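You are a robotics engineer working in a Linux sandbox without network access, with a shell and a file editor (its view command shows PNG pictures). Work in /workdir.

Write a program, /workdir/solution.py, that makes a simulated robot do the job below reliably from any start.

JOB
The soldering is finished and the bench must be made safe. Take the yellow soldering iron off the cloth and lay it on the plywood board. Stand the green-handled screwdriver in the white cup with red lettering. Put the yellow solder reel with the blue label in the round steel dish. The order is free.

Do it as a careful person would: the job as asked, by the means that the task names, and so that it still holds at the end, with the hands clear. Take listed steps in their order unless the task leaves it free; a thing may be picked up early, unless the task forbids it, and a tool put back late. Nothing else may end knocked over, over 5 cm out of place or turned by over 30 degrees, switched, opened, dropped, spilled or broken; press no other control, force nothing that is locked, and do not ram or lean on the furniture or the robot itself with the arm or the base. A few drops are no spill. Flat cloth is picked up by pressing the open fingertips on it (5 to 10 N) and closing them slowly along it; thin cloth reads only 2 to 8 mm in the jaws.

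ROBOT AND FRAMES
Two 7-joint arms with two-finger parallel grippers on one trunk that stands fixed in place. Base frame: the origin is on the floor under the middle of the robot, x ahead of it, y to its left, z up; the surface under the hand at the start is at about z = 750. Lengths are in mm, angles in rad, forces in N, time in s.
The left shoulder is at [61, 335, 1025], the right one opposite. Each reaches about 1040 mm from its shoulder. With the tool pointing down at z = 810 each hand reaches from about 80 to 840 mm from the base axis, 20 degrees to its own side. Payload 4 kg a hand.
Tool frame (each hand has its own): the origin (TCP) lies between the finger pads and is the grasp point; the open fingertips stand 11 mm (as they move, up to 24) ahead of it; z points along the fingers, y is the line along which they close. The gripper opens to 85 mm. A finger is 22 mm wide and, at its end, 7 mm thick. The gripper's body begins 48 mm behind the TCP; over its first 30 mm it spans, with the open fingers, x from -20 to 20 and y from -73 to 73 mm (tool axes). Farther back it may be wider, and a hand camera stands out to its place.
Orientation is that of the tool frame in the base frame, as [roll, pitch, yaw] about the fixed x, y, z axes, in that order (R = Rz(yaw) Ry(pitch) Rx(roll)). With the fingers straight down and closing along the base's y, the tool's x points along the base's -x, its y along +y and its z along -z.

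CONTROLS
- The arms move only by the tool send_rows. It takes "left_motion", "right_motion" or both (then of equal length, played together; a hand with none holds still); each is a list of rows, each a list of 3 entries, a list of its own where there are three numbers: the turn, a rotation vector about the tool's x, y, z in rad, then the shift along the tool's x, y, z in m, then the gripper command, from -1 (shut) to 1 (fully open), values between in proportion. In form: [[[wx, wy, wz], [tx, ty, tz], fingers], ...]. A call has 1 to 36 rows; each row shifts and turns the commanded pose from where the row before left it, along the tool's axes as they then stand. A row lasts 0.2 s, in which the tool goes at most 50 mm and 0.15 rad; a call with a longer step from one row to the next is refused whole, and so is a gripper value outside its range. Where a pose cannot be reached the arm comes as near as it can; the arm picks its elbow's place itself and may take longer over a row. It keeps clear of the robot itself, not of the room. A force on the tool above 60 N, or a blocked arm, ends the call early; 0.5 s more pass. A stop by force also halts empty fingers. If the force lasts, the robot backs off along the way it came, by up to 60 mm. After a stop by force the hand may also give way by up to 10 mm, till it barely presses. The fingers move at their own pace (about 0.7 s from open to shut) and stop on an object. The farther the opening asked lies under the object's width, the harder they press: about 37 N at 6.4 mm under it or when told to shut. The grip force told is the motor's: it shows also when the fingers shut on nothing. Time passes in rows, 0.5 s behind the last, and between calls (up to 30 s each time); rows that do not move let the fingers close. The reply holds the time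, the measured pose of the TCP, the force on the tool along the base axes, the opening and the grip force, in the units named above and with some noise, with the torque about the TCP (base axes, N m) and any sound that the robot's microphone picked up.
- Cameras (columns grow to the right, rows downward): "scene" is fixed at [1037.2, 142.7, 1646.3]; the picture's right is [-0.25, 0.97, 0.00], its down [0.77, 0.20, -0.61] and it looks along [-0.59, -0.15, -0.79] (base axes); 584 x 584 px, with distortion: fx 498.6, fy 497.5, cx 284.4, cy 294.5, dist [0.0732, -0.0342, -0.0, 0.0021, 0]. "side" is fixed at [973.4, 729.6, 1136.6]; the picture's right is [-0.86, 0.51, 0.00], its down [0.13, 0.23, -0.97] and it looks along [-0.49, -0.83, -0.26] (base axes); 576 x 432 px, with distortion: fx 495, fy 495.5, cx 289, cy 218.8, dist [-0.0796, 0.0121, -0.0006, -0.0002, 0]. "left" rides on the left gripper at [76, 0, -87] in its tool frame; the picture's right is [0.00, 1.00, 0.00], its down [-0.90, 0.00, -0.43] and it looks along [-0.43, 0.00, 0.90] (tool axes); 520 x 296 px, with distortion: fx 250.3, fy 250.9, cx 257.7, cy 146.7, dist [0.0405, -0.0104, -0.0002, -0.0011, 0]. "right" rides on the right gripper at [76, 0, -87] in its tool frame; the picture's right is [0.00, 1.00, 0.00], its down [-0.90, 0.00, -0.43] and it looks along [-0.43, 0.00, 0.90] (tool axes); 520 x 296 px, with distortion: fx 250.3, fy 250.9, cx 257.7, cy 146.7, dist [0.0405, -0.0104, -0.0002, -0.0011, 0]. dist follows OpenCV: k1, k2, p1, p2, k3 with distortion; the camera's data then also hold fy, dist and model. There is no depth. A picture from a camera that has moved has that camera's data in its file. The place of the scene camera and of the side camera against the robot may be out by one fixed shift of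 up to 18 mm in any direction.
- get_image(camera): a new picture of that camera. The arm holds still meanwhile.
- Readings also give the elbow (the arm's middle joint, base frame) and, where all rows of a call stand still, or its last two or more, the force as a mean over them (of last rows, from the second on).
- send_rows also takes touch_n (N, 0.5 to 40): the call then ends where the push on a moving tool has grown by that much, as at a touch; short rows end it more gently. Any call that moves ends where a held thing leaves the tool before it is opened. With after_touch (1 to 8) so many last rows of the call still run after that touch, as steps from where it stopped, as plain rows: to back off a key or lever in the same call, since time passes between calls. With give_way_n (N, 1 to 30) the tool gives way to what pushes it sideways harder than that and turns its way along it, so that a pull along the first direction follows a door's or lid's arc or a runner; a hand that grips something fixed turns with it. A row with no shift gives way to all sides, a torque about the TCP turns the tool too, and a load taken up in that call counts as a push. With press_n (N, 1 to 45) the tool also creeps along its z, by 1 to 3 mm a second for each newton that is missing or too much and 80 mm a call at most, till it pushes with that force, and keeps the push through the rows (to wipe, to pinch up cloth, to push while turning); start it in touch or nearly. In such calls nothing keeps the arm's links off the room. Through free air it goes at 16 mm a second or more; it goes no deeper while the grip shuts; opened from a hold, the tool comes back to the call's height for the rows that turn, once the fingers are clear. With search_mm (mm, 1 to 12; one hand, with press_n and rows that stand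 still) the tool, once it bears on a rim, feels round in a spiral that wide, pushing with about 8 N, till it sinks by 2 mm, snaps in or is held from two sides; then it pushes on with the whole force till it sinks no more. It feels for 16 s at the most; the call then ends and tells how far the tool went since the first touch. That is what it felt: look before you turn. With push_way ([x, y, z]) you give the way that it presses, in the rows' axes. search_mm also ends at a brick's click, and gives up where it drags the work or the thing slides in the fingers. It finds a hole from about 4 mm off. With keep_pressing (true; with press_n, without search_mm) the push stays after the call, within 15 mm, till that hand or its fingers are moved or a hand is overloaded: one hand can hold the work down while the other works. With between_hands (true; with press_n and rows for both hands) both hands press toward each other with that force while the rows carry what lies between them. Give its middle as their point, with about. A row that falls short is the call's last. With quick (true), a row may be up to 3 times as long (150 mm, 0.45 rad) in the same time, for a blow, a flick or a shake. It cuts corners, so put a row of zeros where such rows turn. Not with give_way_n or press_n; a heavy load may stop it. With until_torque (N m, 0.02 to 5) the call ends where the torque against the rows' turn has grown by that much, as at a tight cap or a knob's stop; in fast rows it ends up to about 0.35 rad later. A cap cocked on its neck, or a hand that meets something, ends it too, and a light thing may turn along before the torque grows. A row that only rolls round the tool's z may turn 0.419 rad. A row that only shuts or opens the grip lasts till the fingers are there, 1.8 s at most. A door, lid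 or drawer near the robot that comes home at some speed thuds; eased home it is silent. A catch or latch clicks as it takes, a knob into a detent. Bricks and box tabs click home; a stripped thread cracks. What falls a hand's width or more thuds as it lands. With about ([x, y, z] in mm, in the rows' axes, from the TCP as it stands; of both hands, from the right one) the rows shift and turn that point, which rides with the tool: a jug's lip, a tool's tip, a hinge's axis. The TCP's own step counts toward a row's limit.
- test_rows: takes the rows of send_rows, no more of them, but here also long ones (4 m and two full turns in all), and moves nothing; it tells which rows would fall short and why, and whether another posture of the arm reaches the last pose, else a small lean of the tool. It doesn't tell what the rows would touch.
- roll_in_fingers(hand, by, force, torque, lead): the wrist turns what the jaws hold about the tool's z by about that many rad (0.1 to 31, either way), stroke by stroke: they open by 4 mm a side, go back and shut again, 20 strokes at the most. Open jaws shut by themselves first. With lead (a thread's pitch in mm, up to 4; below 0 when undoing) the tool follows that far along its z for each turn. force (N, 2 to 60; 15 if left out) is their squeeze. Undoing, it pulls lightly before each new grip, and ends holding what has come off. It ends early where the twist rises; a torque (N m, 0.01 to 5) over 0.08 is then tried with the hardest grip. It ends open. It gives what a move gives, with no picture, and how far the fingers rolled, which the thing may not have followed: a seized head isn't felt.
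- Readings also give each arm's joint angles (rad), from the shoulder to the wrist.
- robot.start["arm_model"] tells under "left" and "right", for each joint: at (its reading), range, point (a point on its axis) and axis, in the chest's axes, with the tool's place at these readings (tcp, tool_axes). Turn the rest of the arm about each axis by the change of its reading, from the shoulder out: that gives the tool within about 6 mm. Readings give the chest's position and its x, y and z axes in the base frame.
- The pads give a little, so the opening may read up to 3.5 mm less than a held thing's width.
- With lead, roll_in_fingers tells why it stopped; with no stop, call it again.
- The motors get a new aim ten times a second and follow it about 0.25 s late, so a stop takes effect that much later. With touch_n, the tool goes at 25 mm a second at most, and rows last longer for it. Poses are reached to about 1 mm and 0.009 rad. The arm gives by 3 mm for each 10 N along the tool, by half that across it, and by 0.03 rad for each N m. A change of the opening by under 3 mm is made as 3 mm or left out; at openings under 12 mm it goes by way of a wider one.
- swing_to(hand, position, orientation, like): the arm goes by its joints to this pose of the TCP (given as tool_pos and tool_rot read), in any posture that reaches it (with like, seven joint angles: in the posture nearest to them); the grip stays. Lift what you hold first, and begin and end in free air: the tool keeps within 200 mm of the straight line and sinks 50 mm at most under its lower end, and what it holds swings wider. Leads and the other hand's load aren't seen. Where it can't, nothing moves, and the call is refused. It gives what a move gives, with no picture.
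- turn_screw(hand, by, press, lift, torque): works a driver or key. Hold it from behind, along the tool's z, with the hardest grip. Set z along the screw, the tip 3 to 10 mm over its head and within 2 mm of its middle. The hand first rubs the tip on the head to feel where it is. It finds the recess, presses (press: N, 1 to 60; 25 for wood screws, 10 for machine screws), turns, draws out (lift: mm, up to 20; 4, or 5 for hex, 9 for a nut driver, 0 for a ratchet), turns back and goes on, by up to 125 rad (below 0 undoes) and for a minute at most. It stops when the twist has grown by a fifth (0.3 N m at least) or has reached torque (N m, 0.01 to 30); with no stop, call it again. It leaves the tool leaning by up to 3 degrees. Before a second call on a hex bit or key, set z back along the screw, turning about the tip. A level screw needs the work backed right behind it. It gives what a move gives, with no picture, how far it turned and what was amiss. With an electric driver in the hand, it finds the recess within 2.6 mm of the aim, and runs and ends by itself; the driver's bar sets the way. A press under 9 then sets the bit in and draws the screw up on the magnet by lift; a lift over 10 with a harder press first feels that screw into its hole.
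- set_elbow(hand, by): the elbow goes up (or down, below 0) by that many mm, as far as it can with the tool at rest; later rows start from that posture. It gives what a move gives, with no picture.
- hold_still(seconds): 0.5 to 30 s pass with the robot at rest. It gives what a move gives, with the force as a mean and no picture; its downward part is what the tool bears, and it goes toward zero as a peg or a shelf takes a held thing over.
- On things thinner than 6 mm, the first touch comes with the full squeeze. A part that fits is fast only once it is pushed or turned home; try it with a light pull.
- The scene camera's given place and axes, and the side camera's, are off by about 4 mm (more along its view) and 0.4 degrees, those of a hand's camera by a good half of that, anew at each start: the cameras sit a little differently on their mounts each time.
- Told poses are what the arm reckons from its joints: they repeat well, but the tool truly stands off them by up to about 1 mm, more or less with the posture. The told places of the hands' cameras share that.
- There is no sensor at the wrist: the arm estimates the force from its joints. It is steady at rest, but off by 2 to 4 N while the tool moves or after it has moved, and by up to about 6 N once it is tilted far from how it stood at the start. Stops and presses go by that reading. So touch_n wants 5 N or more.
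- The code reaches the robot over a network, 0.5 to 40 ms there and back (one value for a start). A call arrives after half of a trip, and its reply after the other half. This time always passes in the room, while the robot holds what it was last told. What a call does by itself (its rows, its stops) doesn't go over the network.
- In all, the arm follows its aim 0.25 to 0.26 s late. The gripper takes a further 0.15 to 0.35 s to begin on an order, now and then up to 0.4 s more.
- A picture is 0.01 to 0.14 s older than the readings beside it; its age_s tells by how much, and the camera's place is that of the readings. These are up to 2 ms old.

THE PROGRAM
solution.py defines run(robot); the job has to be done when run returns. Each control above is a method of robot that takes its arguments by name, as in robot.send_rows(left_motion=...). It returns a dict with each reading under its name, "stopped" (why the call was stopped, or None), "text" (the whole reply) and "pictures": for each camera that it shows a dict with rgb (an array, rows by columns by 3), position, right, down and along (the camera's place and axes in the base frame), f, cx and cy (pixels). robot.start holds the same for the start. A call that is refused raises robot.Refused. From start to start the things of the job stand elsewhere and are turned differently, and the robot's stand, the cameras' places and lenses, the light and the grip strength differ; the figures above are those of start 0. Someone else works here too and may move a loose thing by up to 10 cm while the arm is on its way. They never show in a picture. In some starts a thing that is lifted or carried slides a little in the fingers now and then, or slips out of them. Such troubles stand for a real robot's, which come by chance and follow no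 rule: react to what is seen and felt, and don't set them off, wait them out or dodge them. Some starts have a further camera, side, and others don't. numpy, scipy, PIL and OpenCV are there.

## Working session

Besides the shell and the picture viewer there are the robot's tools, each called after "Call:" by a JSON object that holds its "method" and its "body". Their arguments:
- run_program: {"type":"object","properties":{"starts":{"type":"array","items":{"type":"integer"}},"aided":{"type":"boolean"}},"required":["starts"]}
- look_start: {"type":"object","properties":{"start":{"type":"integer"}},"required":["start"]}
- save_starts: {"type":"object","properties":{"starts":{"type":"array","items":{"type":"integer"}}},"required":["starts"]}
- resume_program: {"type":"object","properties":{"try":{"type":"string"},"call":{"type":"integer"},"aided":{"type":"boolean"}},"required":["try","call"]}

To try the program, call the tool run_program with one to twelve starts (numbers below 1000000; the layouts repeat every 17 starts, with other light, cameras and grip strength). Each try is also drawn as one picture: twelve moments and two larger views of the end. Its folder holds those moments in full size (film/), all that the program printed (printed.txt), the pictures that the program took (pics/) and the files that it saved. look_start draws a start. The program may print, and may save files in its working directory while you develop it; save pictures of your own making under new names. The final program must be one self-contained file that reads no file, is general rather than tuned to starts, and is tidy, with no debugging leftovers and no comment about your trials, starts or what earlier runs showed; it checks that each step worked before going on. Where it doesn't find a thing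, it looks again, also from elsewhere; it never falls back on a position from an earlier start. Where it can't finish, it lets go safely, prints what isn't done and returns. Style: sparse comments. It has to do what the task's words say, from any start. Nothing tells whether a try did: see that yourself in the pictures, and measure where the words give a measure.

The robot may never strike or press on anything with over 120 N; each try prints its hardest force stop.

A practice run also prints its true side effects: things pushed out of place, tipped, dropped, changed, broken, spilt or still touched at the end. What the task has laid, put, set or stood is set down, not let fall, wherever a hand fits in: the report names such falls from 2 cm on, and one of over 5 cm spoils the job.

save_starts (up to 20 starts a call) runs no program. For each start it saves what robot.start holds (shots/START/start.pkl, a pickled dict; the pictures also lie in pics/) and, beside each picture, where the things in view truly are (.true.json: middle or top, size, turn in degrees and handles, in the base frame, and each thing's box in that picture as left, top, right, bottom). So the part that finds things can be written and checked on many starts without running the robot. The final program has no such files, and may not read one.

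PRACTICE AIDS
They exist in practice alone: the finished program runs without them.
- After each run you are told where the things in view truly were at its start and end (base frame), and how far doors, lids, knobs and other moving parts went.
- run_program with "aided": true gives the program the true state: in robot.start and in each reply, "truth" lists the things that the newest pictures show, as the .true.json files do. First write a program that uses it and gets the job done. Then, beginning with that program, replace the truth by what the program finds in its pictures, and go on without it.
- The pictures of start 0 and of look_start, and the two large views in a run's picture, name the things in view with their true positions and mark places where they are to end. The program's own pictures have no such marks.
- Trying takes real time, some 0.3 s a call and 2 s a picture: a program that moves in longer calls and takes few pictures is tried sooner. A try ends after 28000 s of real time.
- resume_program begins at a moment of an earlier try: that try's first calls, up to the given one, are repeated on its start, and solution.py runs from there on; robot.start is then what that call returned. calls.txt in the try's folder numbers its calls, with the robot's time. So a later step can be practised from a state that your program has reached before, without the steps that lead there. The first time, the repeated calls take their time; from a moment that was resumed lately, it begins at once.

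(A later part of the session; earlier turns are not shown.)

View /workdir/viz/scenes0.png

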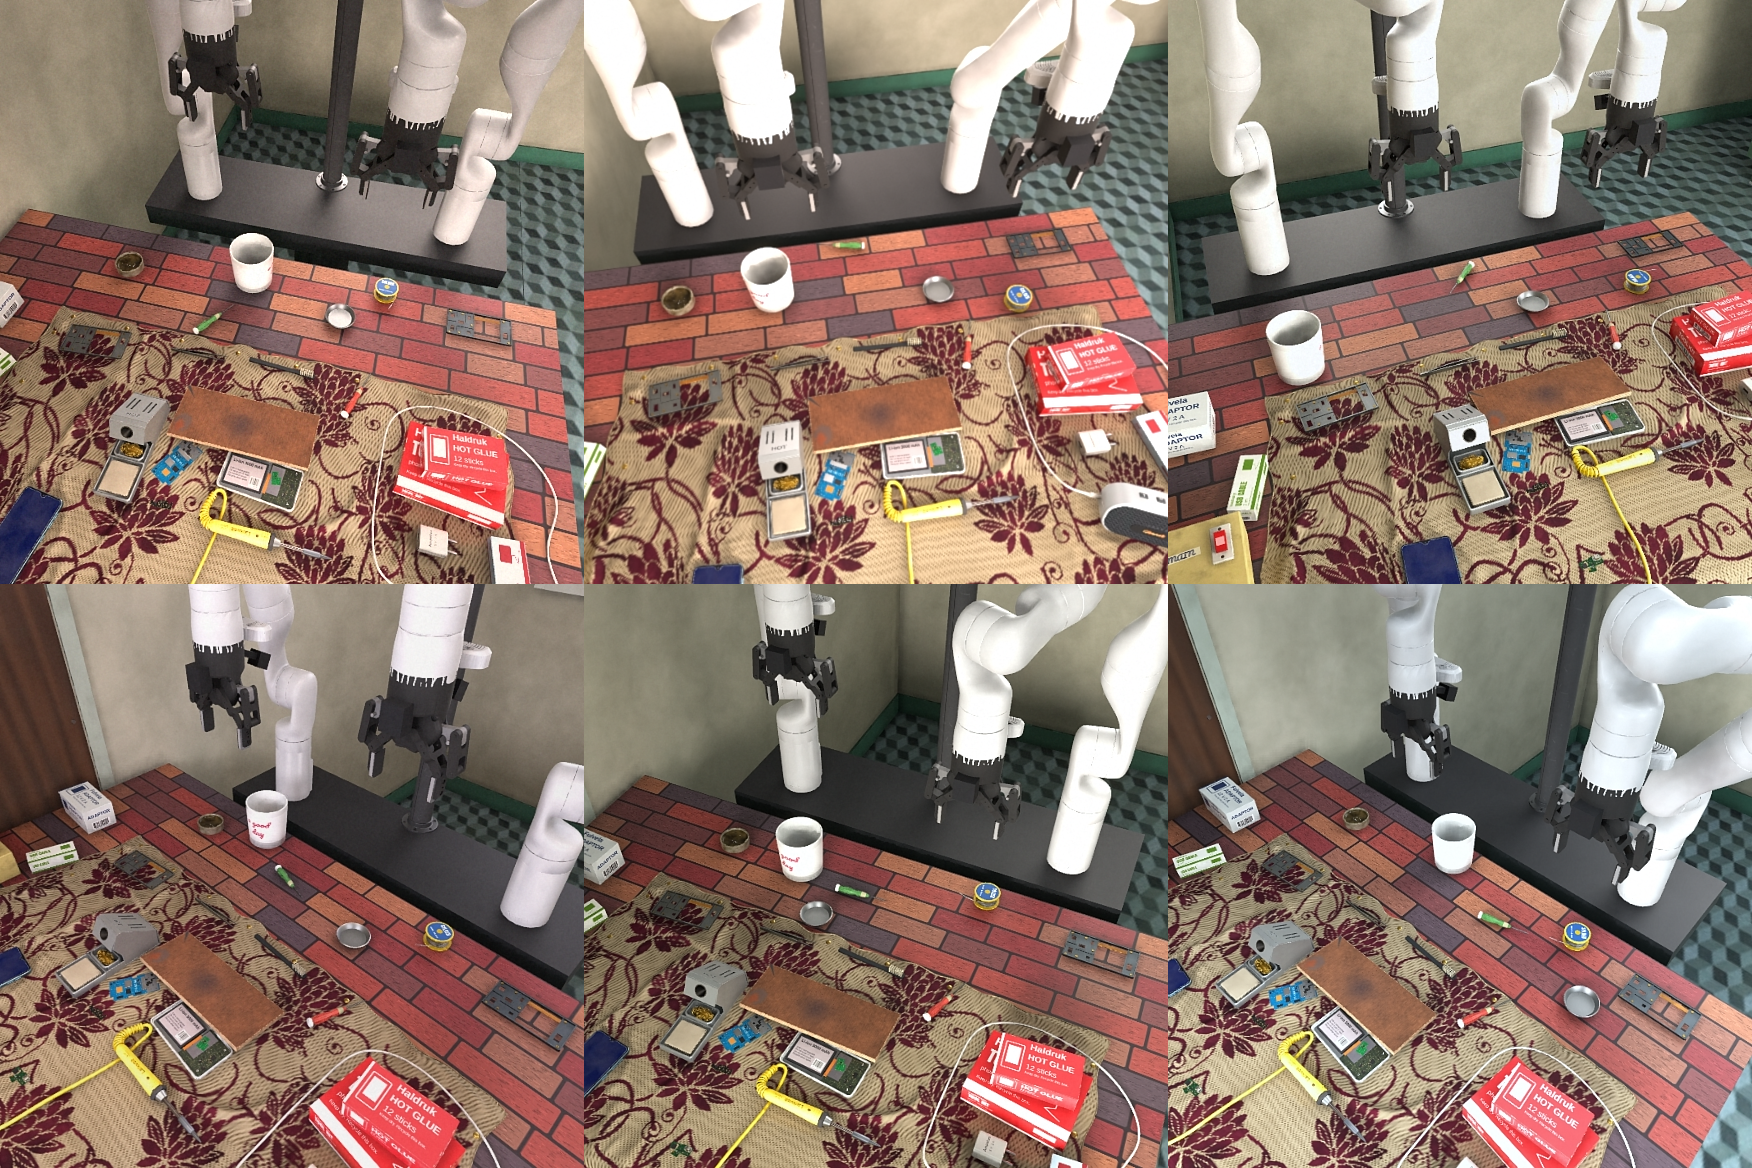

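View /workdir/viz/scenes6.png

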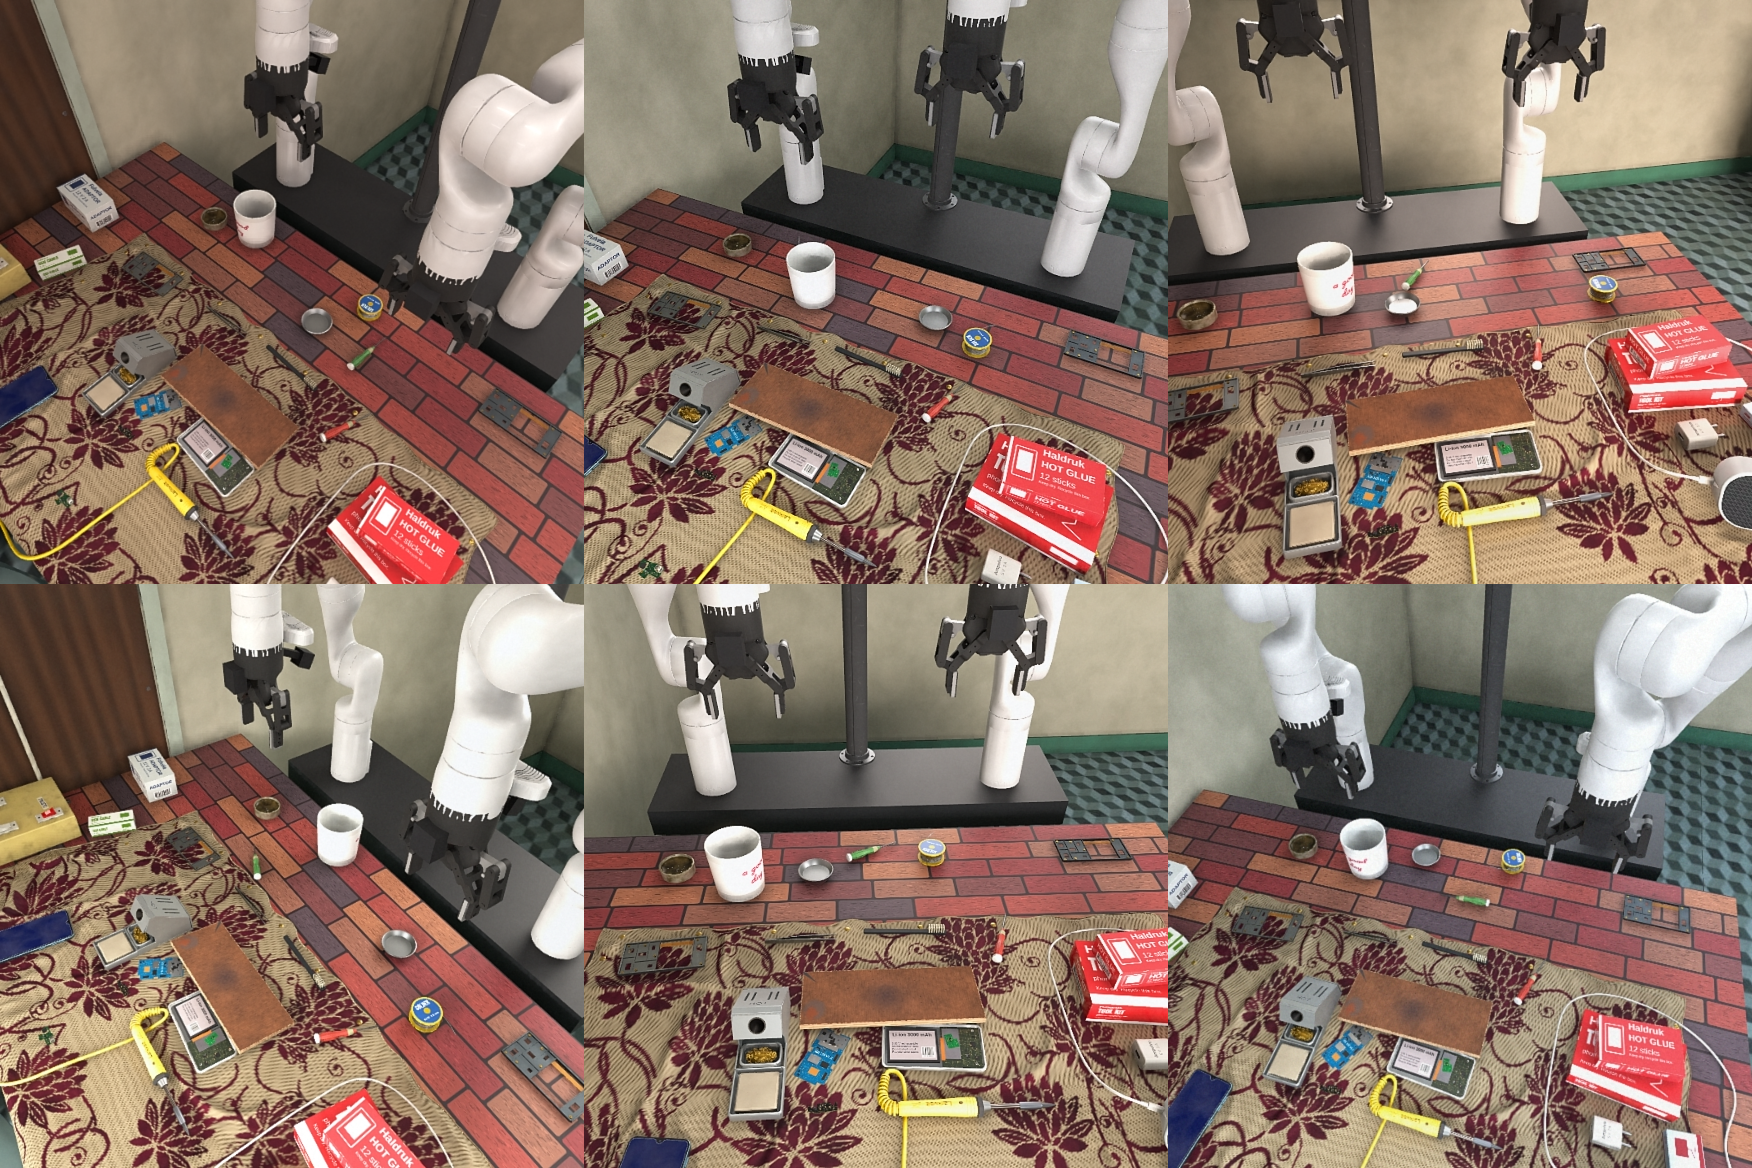

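View /workdir/viz/scenes12.png

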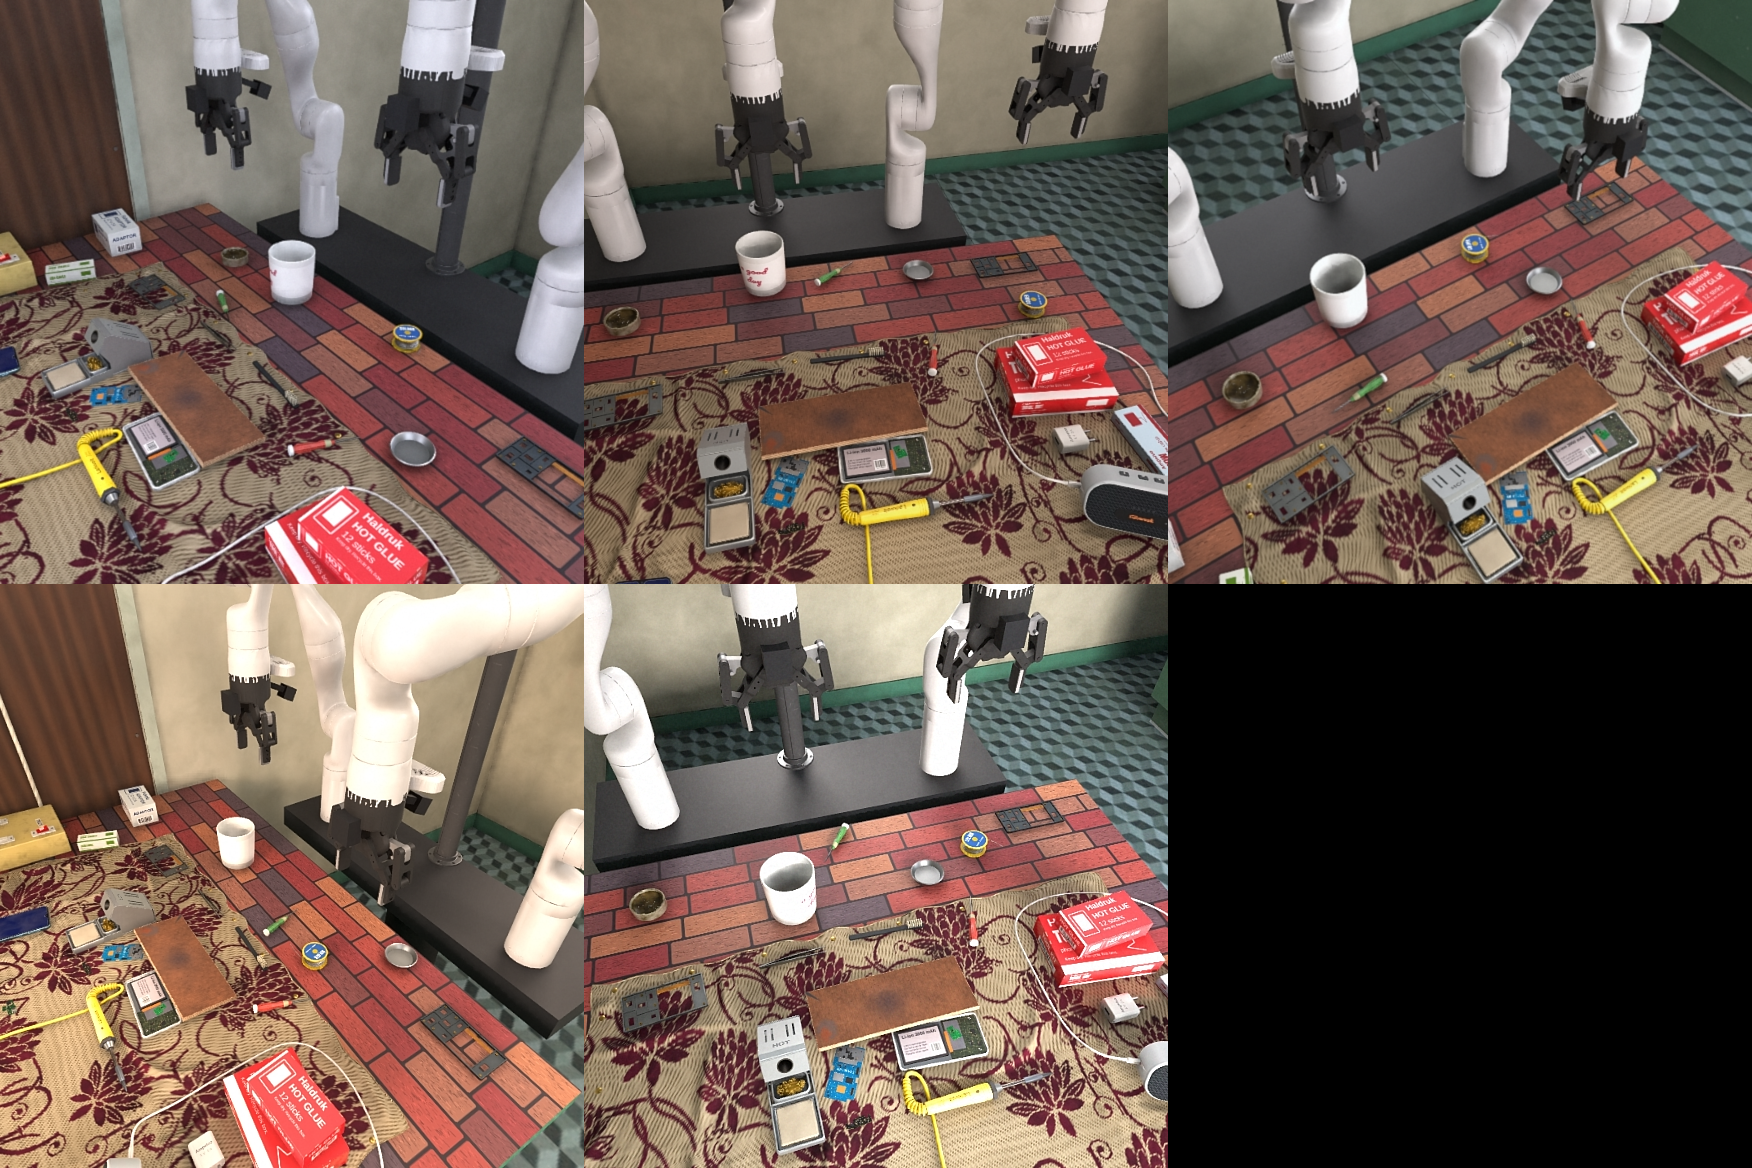

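```bash
cd /workdir; cat > dev/base.py <<'E'
import pickle
import numpy as np
from scipy.spatial.transform import Rotation as Rot

def unit(v):
    v = np.asarray(v, float); return v / np.linalg.norm(v)

def down(yaw=0.0, lean=0.0):
    """camera looks toward azimuth yaw; lean>0 points the fingers toward that azimuth"""
    return Rot.from_euler('z', yaw).as_matrix() @ Rot.from_euler('y', -lean).as_matrix() @ np.diag([-1., 1, -1])

class B:
    def __init__(s, robot):
        s.r = robot; s.last = robot.start; s.grip = {h: min(1, robot.start[h+'_width']/42.5-1) for h in ('left','right')}; s.n = 0
        s.truth = {}
        s.note(robot.start)
    def note(s, rep):
        s.last = rep if 'left_tool_pos' in rep else s.last
        for t in rep.get('truth', []) or []:
            s.truth[t['name']] = t
    def pose(s, h):
        return np.array(s.last[h+'_tool_pos'], float), Rot.from_euler('xyz', s.last[h+'_tool_rot']).as_matrix()
    def rows(s, h, way, step=40, turn=0.13, g=None):
        p, R = s.pose(h); out = []
        g = s.grip[h] if g is None else g
        for q, Q in way:
            q = np.asarray(q, float); Q = R if Q is None else Q
            w = Rot.from_matrix(R.T @ Q).as_rotvec()
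            n = max(1, int(np.ceil(max(np.linalg.norm(q-p)/step, np.linalg.norm(w)/turn))))
            d = (q-p)/n; dR = Rot.from_rotvec(w/n).as_matrix()
            for i in range(n):
                out.append([(w/n).tolist(), (R.T@d/1000).tolist(), g]); R = R@dR
            p = q
        return out
    def send(s, h, rows, **kw):
        for i in range(0, len(rows), 36):
            rep = s.r.send_rows(**{h+'_motion': rows[i:i+36]}, **kw); s.note(rep)
            s.grip[h] = rows[i:i+36][-1][2]
            if rep['stopped']: print('STOP', rep['stopped']); break
        return rep
    def go(s, h, p, R=None, step=40, turn=0.13, g=None, **kw):
        rep = s.send(h, s.rows(h, [(p, R)], step, turn, g), **kw)
        q, Q = s.pose(h)
        print(h, 'go', np.round(p, 1), 'err', np.round(q-p, 1), 'rot', None if R is None else round(float(Rot.from_matrix(Q.T@R).magnitude()), 3), 'F', rep[h+'_ft_force'], 'w', rep[h+'_width'], 'gf', rep[h+'_gripper_force'], 'q', rep[h+'_joint angles'], 't', rep['clock'])
        return rep
    def fingers(s, h, mm):
        rep = s.send(h, [[[0,0,0],[0,0,0], float(np.clip(mm/42.5-1, -1, 1))]])
        print(h, 'fingers', mm, '->', rep[h+'_width'], rep[h+'_gripper_force'], rep[h+'_ft_force'], np.round(s.pose(h)[0],1), rep['clock'])
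        return rep
    def pic(s, cam, tag=''):
        rep = s.r.get_image(camera=cam); s.note(rep)
        pickle.dump(dict(rep), open(f'p{s.n:02d}_{cam}_{tag}.pkl', 'wb')); s.n += 1
        return rep
E
cat dev/base.py > solution.py; cat >> solution.py <<'E'

def run(robot):
    b = B(robot)
    print(robot.start.keys())
    T = dict(b.truth)
    def look(h, c, dist, yaw, lean, tag):
        R = down(yaw, lean)
        cam = np.array([76, 0, -87.]); al = unit([-0.43, 0.0, 0.90]); dn = unit([-0.9,0,-0.43])
        p = np.array(c) - R@(cam + dist*unit(al-0.2*dn))
        b.go(h, p, R)
        return b.pic(h, tag)
    rep = look('left', T['solder reel']['centre'], 200, 0, 0, 'reel')
    print(rep['text']); print(rep.keys()); print(b.last['text'])
    look('left', T['solder reel']['centre'], 130, 0, 0, 'reel')
    look('left', T['solder reel']['centre'], 180, 0, 0.7, 'reel')
    look('left', T['steel parts dish']['centre'], 150, 0, 0, 'dish')
    look('left', T['steel parts dish']['centre'], 200, 0, 0.7, 'dish')
    b.go('left', [400,200,1000], down())
    look('left', T['plywood work board']['centre'], 300, 0, 0.2, 'board')
    look('left', T['soldering iron']['centre'], 230, 0, 0.4, 'iron')
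    look('left', T['soldering iron']['centre']+np.array([20,-30,0]), 150, 0, 0.6, 'iron')
    b.go('left', [450,300,1050], down())
    look('right', T['white tool cup']['centre']+np.array([0,0,50]), 200, 0, 0, 'cup')
    b.go('right', [480,-200,950], down())
    look('right', T['green screwdriver']['centre'], 200, np.radians(58), 0, 'sd')
    look('right', T['green screwdriver']['centre'], 130, np.radians(58), 0, 'sd')
    b.pic('scene'); b.pic('side')
    rep = robot.test_rows(right_motion=[[[0,0,0],[-0.6,0,0],1]]); print(rep.keys(), rep['text'])
E
```

```text
(no output)
```

Call:
{"method": "run_program", "body": {"starts": [0], "aided": true}}

```text
start 0: the program ran to its end; ended at 29 s after 28 calls; force stops 0; side effects: none; picture: runs/002_start0/film.png
truly, at the start (base frame, mm): soldering iron middle [854.0, 65.0, 762.0], turned 90.0 degrees; plywood work board middle [694.0, -20.0, 761.0], turned 90.0 degrees; green screwdriver middle [472.0, -157.0, 756.0], turned 148.0 degrees; white tool cup middle [342.0, -108.0, 803.0], turned 13.0 degrees; solder reel middle [323.0, 194.0, 763.0], turned 86.0 degrees; steel parts dish middle [403.0, 108.0, 757.0], turned -59.0 degrees; red screwdriver middle [575.0, 175.0, 756.0], turned 160.0 degrees; black board brush middle [555.0, 15.0, 758.0], turned 87.0 degrees
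truly, at the end (base frame, mm): soldering iron middle [854.0, 65.0, 762.0], turned 90.0 degrees; plywood work board middle [694.0, -20.0, 761.0], turned 90.0 degrees; green screwdriver middle [472.0, -157.0, 756.0], turned 148.0 degrees; white tool cup middle [342.0, -108.0, 803.0], turned 13.0 degrees; solder reel middle [415.0, 234.0, 763.0], turned 87.0 degrees; steel parts dish middle [403.0, 108.0, 757.0], turned -59.0 degrees; steel tweezers middle [564.0, -160.0, 754.0], turned 93.0 degrees; tweezers leg middle [570.0, -170.0, 754.0], turned to -0.0 degrees (shut 0.0, open 5.0); black board brush middle [555.0, 15.0, 758.0], turned 87.0 degrees; pale phone mid-frame middle [590.0, -380.0, 753.0], turned 95.0 degrees; iron stand middle [783.0, -203.0, 792.0], turned 90.0 degrees; blue main board middle [785.0, -120.0, 751.0], turned 62.0 degrees; flux tin middle [380.0, -400.0, 760.0], turned 90.0 degrees; red screwdriver middle [575.0, 175.0, 756.0], turned 160.0 degrees; brass wool middle [789.0, -203.0, 764.0], turned 90.0 degrees; phone battery middle [776.0, 6.0, 754.0], turned 88.0 degrees
truly, parts that move: tweezers leg turns from 0 (shut) to 5 (open) degrees: -0 at the start, -0 to -0 on the way, -0 at the end; near board screw turns from 0 (shut) to 360 (open) degrees: 0 at the start, 0 to 0 on the way, 0 at the end
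er_force: 0.0
right_joint angles: [0.515, 0.065, -0.054, 1.396, 0.003, 1.681, 2.574]
right_elbow: [86.0, -321.1, 1445.0]
left joints allow a turn about the tool's z of: [1.92, -6.283]
chest position: [0.1, 0.0, 1024.7]
chest axes: [[1.0, 0.0, 0.0], [0.0, 1.0, 0.0], [0.0, 0.0, 1.0]]
left go [367. 194. 802.] err [ 1.3  0.2 -0.4] rot 0.003 F [0.8, 0.7, 1.0] w 85.3 gf 0.1 q [0.175, 0.527, -0.316, 2.185, 0.344, 0.478, 2.382] t 3.4
left go [290.9 194.  850.4] err [ 44.1  -1.  -27.8] rot 0.398 F [1.5, -0.8, -1.3] w 85.3 gf 0.2 q [0.969, 0.358, 0.417, 2.531, 0.698, 0.04, 1.852] t 5.0
left go [442.1 108.  815.4] err [-0.  -0.6  0.2] rot 0.003 F [1.2, -2.6, -2.1] w 85.3 gf 0.0 q [0.325, 0.644, -0.297, 1.827, 0.271, 0.714, 2.372] t 6.6
left go [354.7 108.  856. ] err [0.2 1.6 0.4] rot 0.006 F [0.8, -1.2, -2.1] w 85.3 gf 0.1 q [0.445, 0.731, -1.023, 2.489, 1.674, 1.269, 0.36] t 10.8
left go [ 400  200 1000] err [ 0.  -0.9 -0.5] rot 0.006 F [0.2, 0.9, -0.3] w 85.3 gf 0.2 q [-0.543, 0.866, -1.761, 1.778, 0.841, 1.578, 1.836] t 13.1
left go [655.7 -20.  961.2] err [-0.2  0.2  0.6] rot 0.009 F [-1.6, -1.8, -0.4] w 85.3 gf 0.0 q [0.274, 1.127, -1.299, 0.735, 1.248, 1.621, 2.171] t 15.6
left go [819.   65.  894.8] err [ 0.2 -1.3 -0.1] rot 0.006 F [1.3, -0.9, -1.6] w 85.3 gf 0.1 q [0.185, 1.285, -1.22, 0.532, 1.381, 1.332, 2.44] t 17.2
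left go [873.3  35.  832.3] err [0.2 1.1 0.7] rot 0.004 F [1.3, -1.1, 0.0] w 85.3 gf 0.0 q [0.234, 1.398, -1.141, 0.532, 1.548, 1.08, 2.304] t 18.6
left go [ 450  300 1050] err [-1.   0.7 -2.4] rot 0.015 F [-1.2, 0.4, -0.7] w 85.3 gf 0.2 q [-0.803, 0.803, -1.742, 1.607, 0.798, 1.655, 2.224] t 22.0
right go [ 368.8 -108.   959.9] err [-0.2 -0.2 -0.1] rot 0.003 F [1.0, 0.0, 1.4] w 85.3 gf 0.0 q [0.536, 0.272, -0.106, 1.838, 0.033, 1.037, 2.487] t 23.7
right go [ 480 -200  950] err [ 0.3 -1.2  0.7] rot 0.002 F [-1.7, 0.3, 0.1] w 85.3 gf 0.1 q [0.286, 0.403, -0.01, 1.672, 0.003, 1.07, 2.843] t 25.3
right go [ 486.2 -134.2  862.9] err [0.7 0.9 0.1] rot 0.006 F [0.9, -0.8, 0.0] w 85.3 gf 0.0 q [-0.152, 0.824, -1.002, 1.677, 0.778, 1.086, 3.06] t 27.4
right go [ 495.3 -119.6  795. ] err [-0.2  0.5 -0.3] rot 0.005 F [1.0, 0.5, 0.6] w 85.3 gf 0.0 q [-0.096, 0.972, -0.965, 1.679, 0.927, 1.018, 2.957] t 28.4
dict_keys(['stopped', 'text', 'right hand would fall short', 'truth', 'pictures']) right hand would fall short: row 1 (row 1: joint 7 at its end (1 is at the shoulder); short by 388.0 mm and 0.0 rad; no clear posture reaches the last pose from here)
```

```bash
cd /workdir; ls -R runs/002_start0 | head -80; cat runs/002_start0/calls.txt | cut -c1-200; head -60 runs/002_start0/printed.txt | cut -c1-400
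```

```text
runs/002_start0:
calls.txt
film
film.png
p00_left_reel.pkl
p01_left_reel.pkl
p02_left_reel.pkl
p03_left_dish.pkl
p04_left_dish.pkl
p05_left_board.pkl
p06_left_iron.pkl
p07_left_iron.pkl
p08_right_cup.pkl
p09_right_sd.pkl
p10_right_sd.pkl
p11_scene_.pkl
p12_side_.pkl
pics
printed.txt
solution.py

runs/002_start0/film:
00_0s.png
01_7s.png
02_7s.png
03_13s.png
04_13s.png
05_19s.png
06_19s.png
07_24s.png
08_24s.png
09_28s.png
10_28s.png
11_29s.png

runs/002_start0/pics:
000_left.json
000_left.png
000_right.json
000_right.png
000_scene.json
000_scene.png
000_side.json
000_side.png
002_left.json
002_left.png
004_left.json
004_left.png
006_left.json
006_left.png
009_left.json
009_left.png
011_left.json
011_left.png
015_left.json
015_left.png
017_left.json
017_left.png
020_left.json
020_left.png
024_right.json
024_right.png
027_right.json
027_right.png
029_right.json
029_right.png
030_scene.json
030_scene.png
031_side.json
031_side.png
1 2.4 s send_rows
2 2.4 s get_image
3 3.4 s send_rows
4 3.4 s get_image
5 5.0 s send_rows
6 5.0 s get_image
7 6.6 s send_rows
8 6.7 s get_image
9 10.8 s send_rows
10 10.8 s get_image
11 13.1 s send_rows
12 15.6 s send_rows
13 15.6 s get_image
14 17.2 s send_rows
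15 17.3 s get_image
16 18.6 s send_rows
17 18.6 s get_image
18 22.0 s send_rows
19 23.7 s send_rows
20 23.8 s get_image
21 25.3 s send_rows
22 27.4 s send_rows
23 27.4 s get_image
24 28.4 s send_rows
25 28.4 s get_image
26 28.5 s get_image
27 28.6 s get_image
28 28.6 s test_rows
dict_keys(['stopped', 'text', 'clock', 'left_tool_pos', 'left_tool_rot', 'left_ft_force', 'left_moment', 'left_width', 'left_gripper_force', 'left_joint angles', 'left_elbow', 'right_tool_pos', 'right_tool_rot', 'right_ft_force', 'right_moment', 'right_width', 'right_gripper_force', 'right_joint angles', 'right_elbow', 'chest position', 'chest axes', 'truth', 'pictures', 'arm_model'])
left go [349.8 194.  869.9] err [-1.2  0.2  0. ] rot 0.002 F [-1.0, -0.4, -2.7] w 85.3 gf 0.1 q [0.106, 0.335, -0.41, 2.162, 0.211, 0.682, 2.48] t 2.4
taken
dict_keys(['stopped', 'text', 'taken', 'truth', 'pictures'])
clock: 2.4
left_tool_pos: [348.6, 194.2, 869.9]
left_tool_rot: [-3.142, -0.002, 3.141]
left_ft_force: [-1.0, -0.4, -2.7]
left_moment: [-0.01, -0.33, 0.1]
left_width: 85.3
left_gripper_force: 0.1
left_joint angles: [0.106, 0.335, -0.41, 2.162, 0.211, 0.682, 2.48]
left_elbow: [196.2, 321.1, 1422.9]
right_tool_pos: [345.9, -147.7, 1169.5]
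right_tool_rot: [3.141, 0.0, -3.142]
right_ft_force: [-0.6, 0.1, 0.1]
right_moment: [-0.03, -0.08, 0.02]
right_width: 85.3
right_gripper_force: 0.0
right_joint angles: [0.515, 0.065, -0.054, 1.396, 0.003, 1.681, 2.574]
right_elbow: [86.0, -321.1, 1445.0]
left joints allow a turn about the tool's z of: [1.92, -6.283]
chest position: [0.1, 0.0, 1024.7]
chest axes: [[1.0, 0.0, 0.0], [0.0, 1.0, 0.0], [0.0, 0.0, 1.0]]
left go [367. 194. 802.] err [ 1.3  0.2 -0.4] rot 0.003 F [0.8, 0.7, 1.0] w 85.3 gf 0.1 q [0.175, 0.527, -0.316, 2.185, 0.344, 0.478, 2.382] t 3.4
left go [290.9 194.  850.4] err [ 44.1  -1.  -27.8] rot 0.398 F [1.5, -0.8, -1.3] w 85.3 gf 0.2 q [0.969, 0.358, 0.417, 2.531, 0.698, 0.04, 1.852] t 5.0
left go [442.1 108.  815.4] err [-0.  -0.6  0.2] rot 0.003 F [1.2, -2.6, -2.1] w 85.3 gf 0.0 q [0.325, 0.644, -0.297, 1.827, 0.271, 0.714, 2.372] t 6.6
left go [354.7 108.  856. ] err [0.2 1.6 0.4] rot 0.006 F [0.8, -1.2, -2.1] w 85.3 gf 0.1 q [0.445, 0.731, -1.023, 2.489, 1.674, 1.269, 0.36] t 10.8
left go [ 400  200 1000] err [ 0.  -0.9 -0.5] rot 0.006 F [0.2, 0.9, -0.3] w 85.3 gf 0.2 q [-0.543, 0.866, -1.761, 1.778, 0.841, 1.578, 1.836] t 13.1
left go [655.7 -20.  961.2] err [-0.2  0.2  0.6] rot 0.009 F [-1.6, -1.8, -0.4] w 85.3 gf 0.0 q [0.274, 1.127, -1.299, 0.735, 1.248, 1.621, 2.171] t 15.6
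left go [819.   65.  894.8] err [ 0.2 -1.3 -0.1] rot 0.006 F [1.3, -0.9, -1.6] w 85.3 gf 0.1 q [0.185, 1.285, -1.22, 0.532, 1.381, 1.332, 2.44] t 17.2
left go [873.3  35.  832.3] err [0.2 1.1 0.7] rot 0.004 F [1.3, -1.1, 0.0] w 85.3 gf 0.0 q [0.234, 1.398, -1.141, 0.532, 1.548, 1.08, 2.304] t 18.6
left go [ 450  300 1050] err [-1.   0.7 -2.4] rot 0.015 F [-1.2, 0.4, -0.7] w 85.3 gf 0.2 q [-0.803, 0.803, -1.742, 1.607, 0.798, 1.655, 2.224] t 22.0
right go [ 368.8 -108.   959.9] err [-0.2 -0.2 -0.1] rot 0.003 F [1.0, 0.0, 1.4] w 85.3 gf 0.0 q [0.536, 0.272, -0.106, 1.838, 0.033, 1.037, 2.487] t 23.7
right go [ 480 -200  950] err [ 0.3 -1.2  0.7] rot 0.002 F [-1.7, 0.3, 0.1] w 85.3 gf 0.1 q [0.286, 0.403, -0.01, 1.672, 0.003, 1.07, 2.843] t 25.3
right go [ 486.2 -134.2  862.9] err [0.7 0.9 0.1] rot 0.006 F [0.9, -0.8, 0.0] w 85.3 gf 0.0 q [-0.152, 0.824, -1.002, 1.677, 0.778, 1.086, 3.06] t 27.4
right go [ 495.3 -119.6  795. ] err [-0.2  0.5 -0.3] rot 0.005 F [1.0, 0.5, 0.6] w 85.3 gf 0.0 q [-0.096, 0.972, -0.965, 1.679, 0.927, 1.018, 2.957] t 28.4
dict_keys(['stopped', 'text', 'right hand would fall short', 'truth', 'pictures']) right hand would fall short: row 1 (row 1: joint 7 at its end (1 is at the shoulder); short by 388.0 mm and 0.0 rad; no clear posture reaches the last pose from here)
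```

View /workdir/runs/002_start0/film.png

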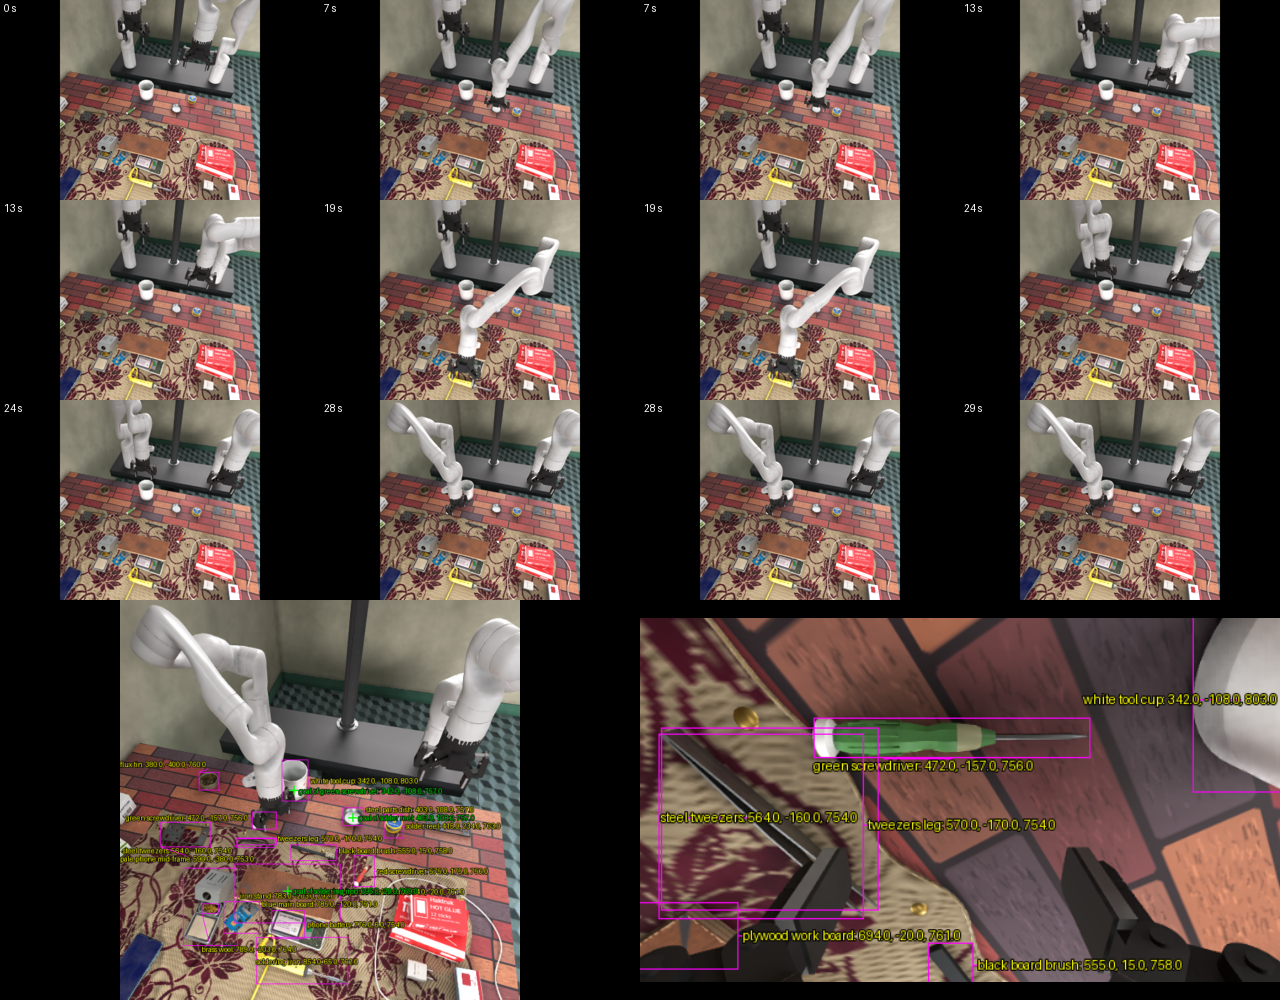

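```bash
cd /workdir; cat > dev/mont.py <<'E'
import sys,pickle,cv2,numpy as np
def load(f):
    if f.endswith('.pkl'):
        d=pickle.load(open(f,'rb')); return list(d['pictures'].values())[0]['rgb'][...,::-1].copy()
    return cv2.imread(f)
def mont(ims,out,cols,scale=1,labels=None):
    ims=[cv2.resize(i,None,fx=scale,fy=scale,interpolation=cv2.INTER_CUBIC if scale>1 else cv2.INTER_AREA) if scale!=1 else i.copy() for i in ims]
    h=max(i.shape[0] for i in ims); w=max(i.shape[1] for i in ims)
    W=np.zeros((h*((len(ims)+cols-1)//cols),w*cols,3),np.uint8)
    for k,i in enumerate(ims):
        if labels: cv2.putText(i,str(labels[k]),(3,12),0,0.42,(0,0,0),3); cv2.putText(i,str(labels[k]),(3,12),0,0.42,(0,255,255),1)
        W[(k//cols)*h:(k//cols)*h+i.shape[0],(k%cols)*w:(k%cols)*w+i.shape[1]]=i
    cv2.imwrite(out,W)
if __name__=='__main__':
    out,cols,scale=sys.argv[1],int(sys.argv[2]),float(sys.argv[3])
    fs=sys.argv[4:]
    mont([load(f) for f in fs],out,cols,scale,[f.split('/')[-1] for f in fs])
E
python3 dev/mont.py viz/a.png 2 1.7 runs/002_start0/p0[0-5]*.pkl;  python3 dev/mont.py viz/b.png 2 1.7 runs/002_start0/p0[6-9]*.pkl runs/002_start0/p10*.pkl
python3 - <<'E'
import pickle,glob
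for f in sorted(glob.glob('/workdir/runs/002_start0/p0[0-5]*.pkl')):
    d=pickle.load(open(f,'rb')); print(f,[(t['name'],t['centre']) for t in d['truth'] if 'reel' in t['name']])
E
```

```text
/workdir/runs/002_start0/p00_left_reel.pkl [('solder reel', [323.0, 194.0, 763.0])]
/workdir/runs/002_start0/p01_left_reel.pkl [('solder reel', [383.0, 220.0, 763.0])]
/workdir/runs/002_start0/p02_left_reel.pkl [('solder reel', [415.0, 234.0, 763.0])]
/workdir/runs/002_start0/p03_left_dish.pkl [('solder reel', [415.0, 234.0, 763.0])]
/workdir/runs/002_start0/p04_left_dish.pkl [('solder reel', [415.0, 234.0, 763.0])]
/workdir/runs/002_start0/p05_left_board.pkl [('solder reel', [415.0, 234.0, 763.0])]
```

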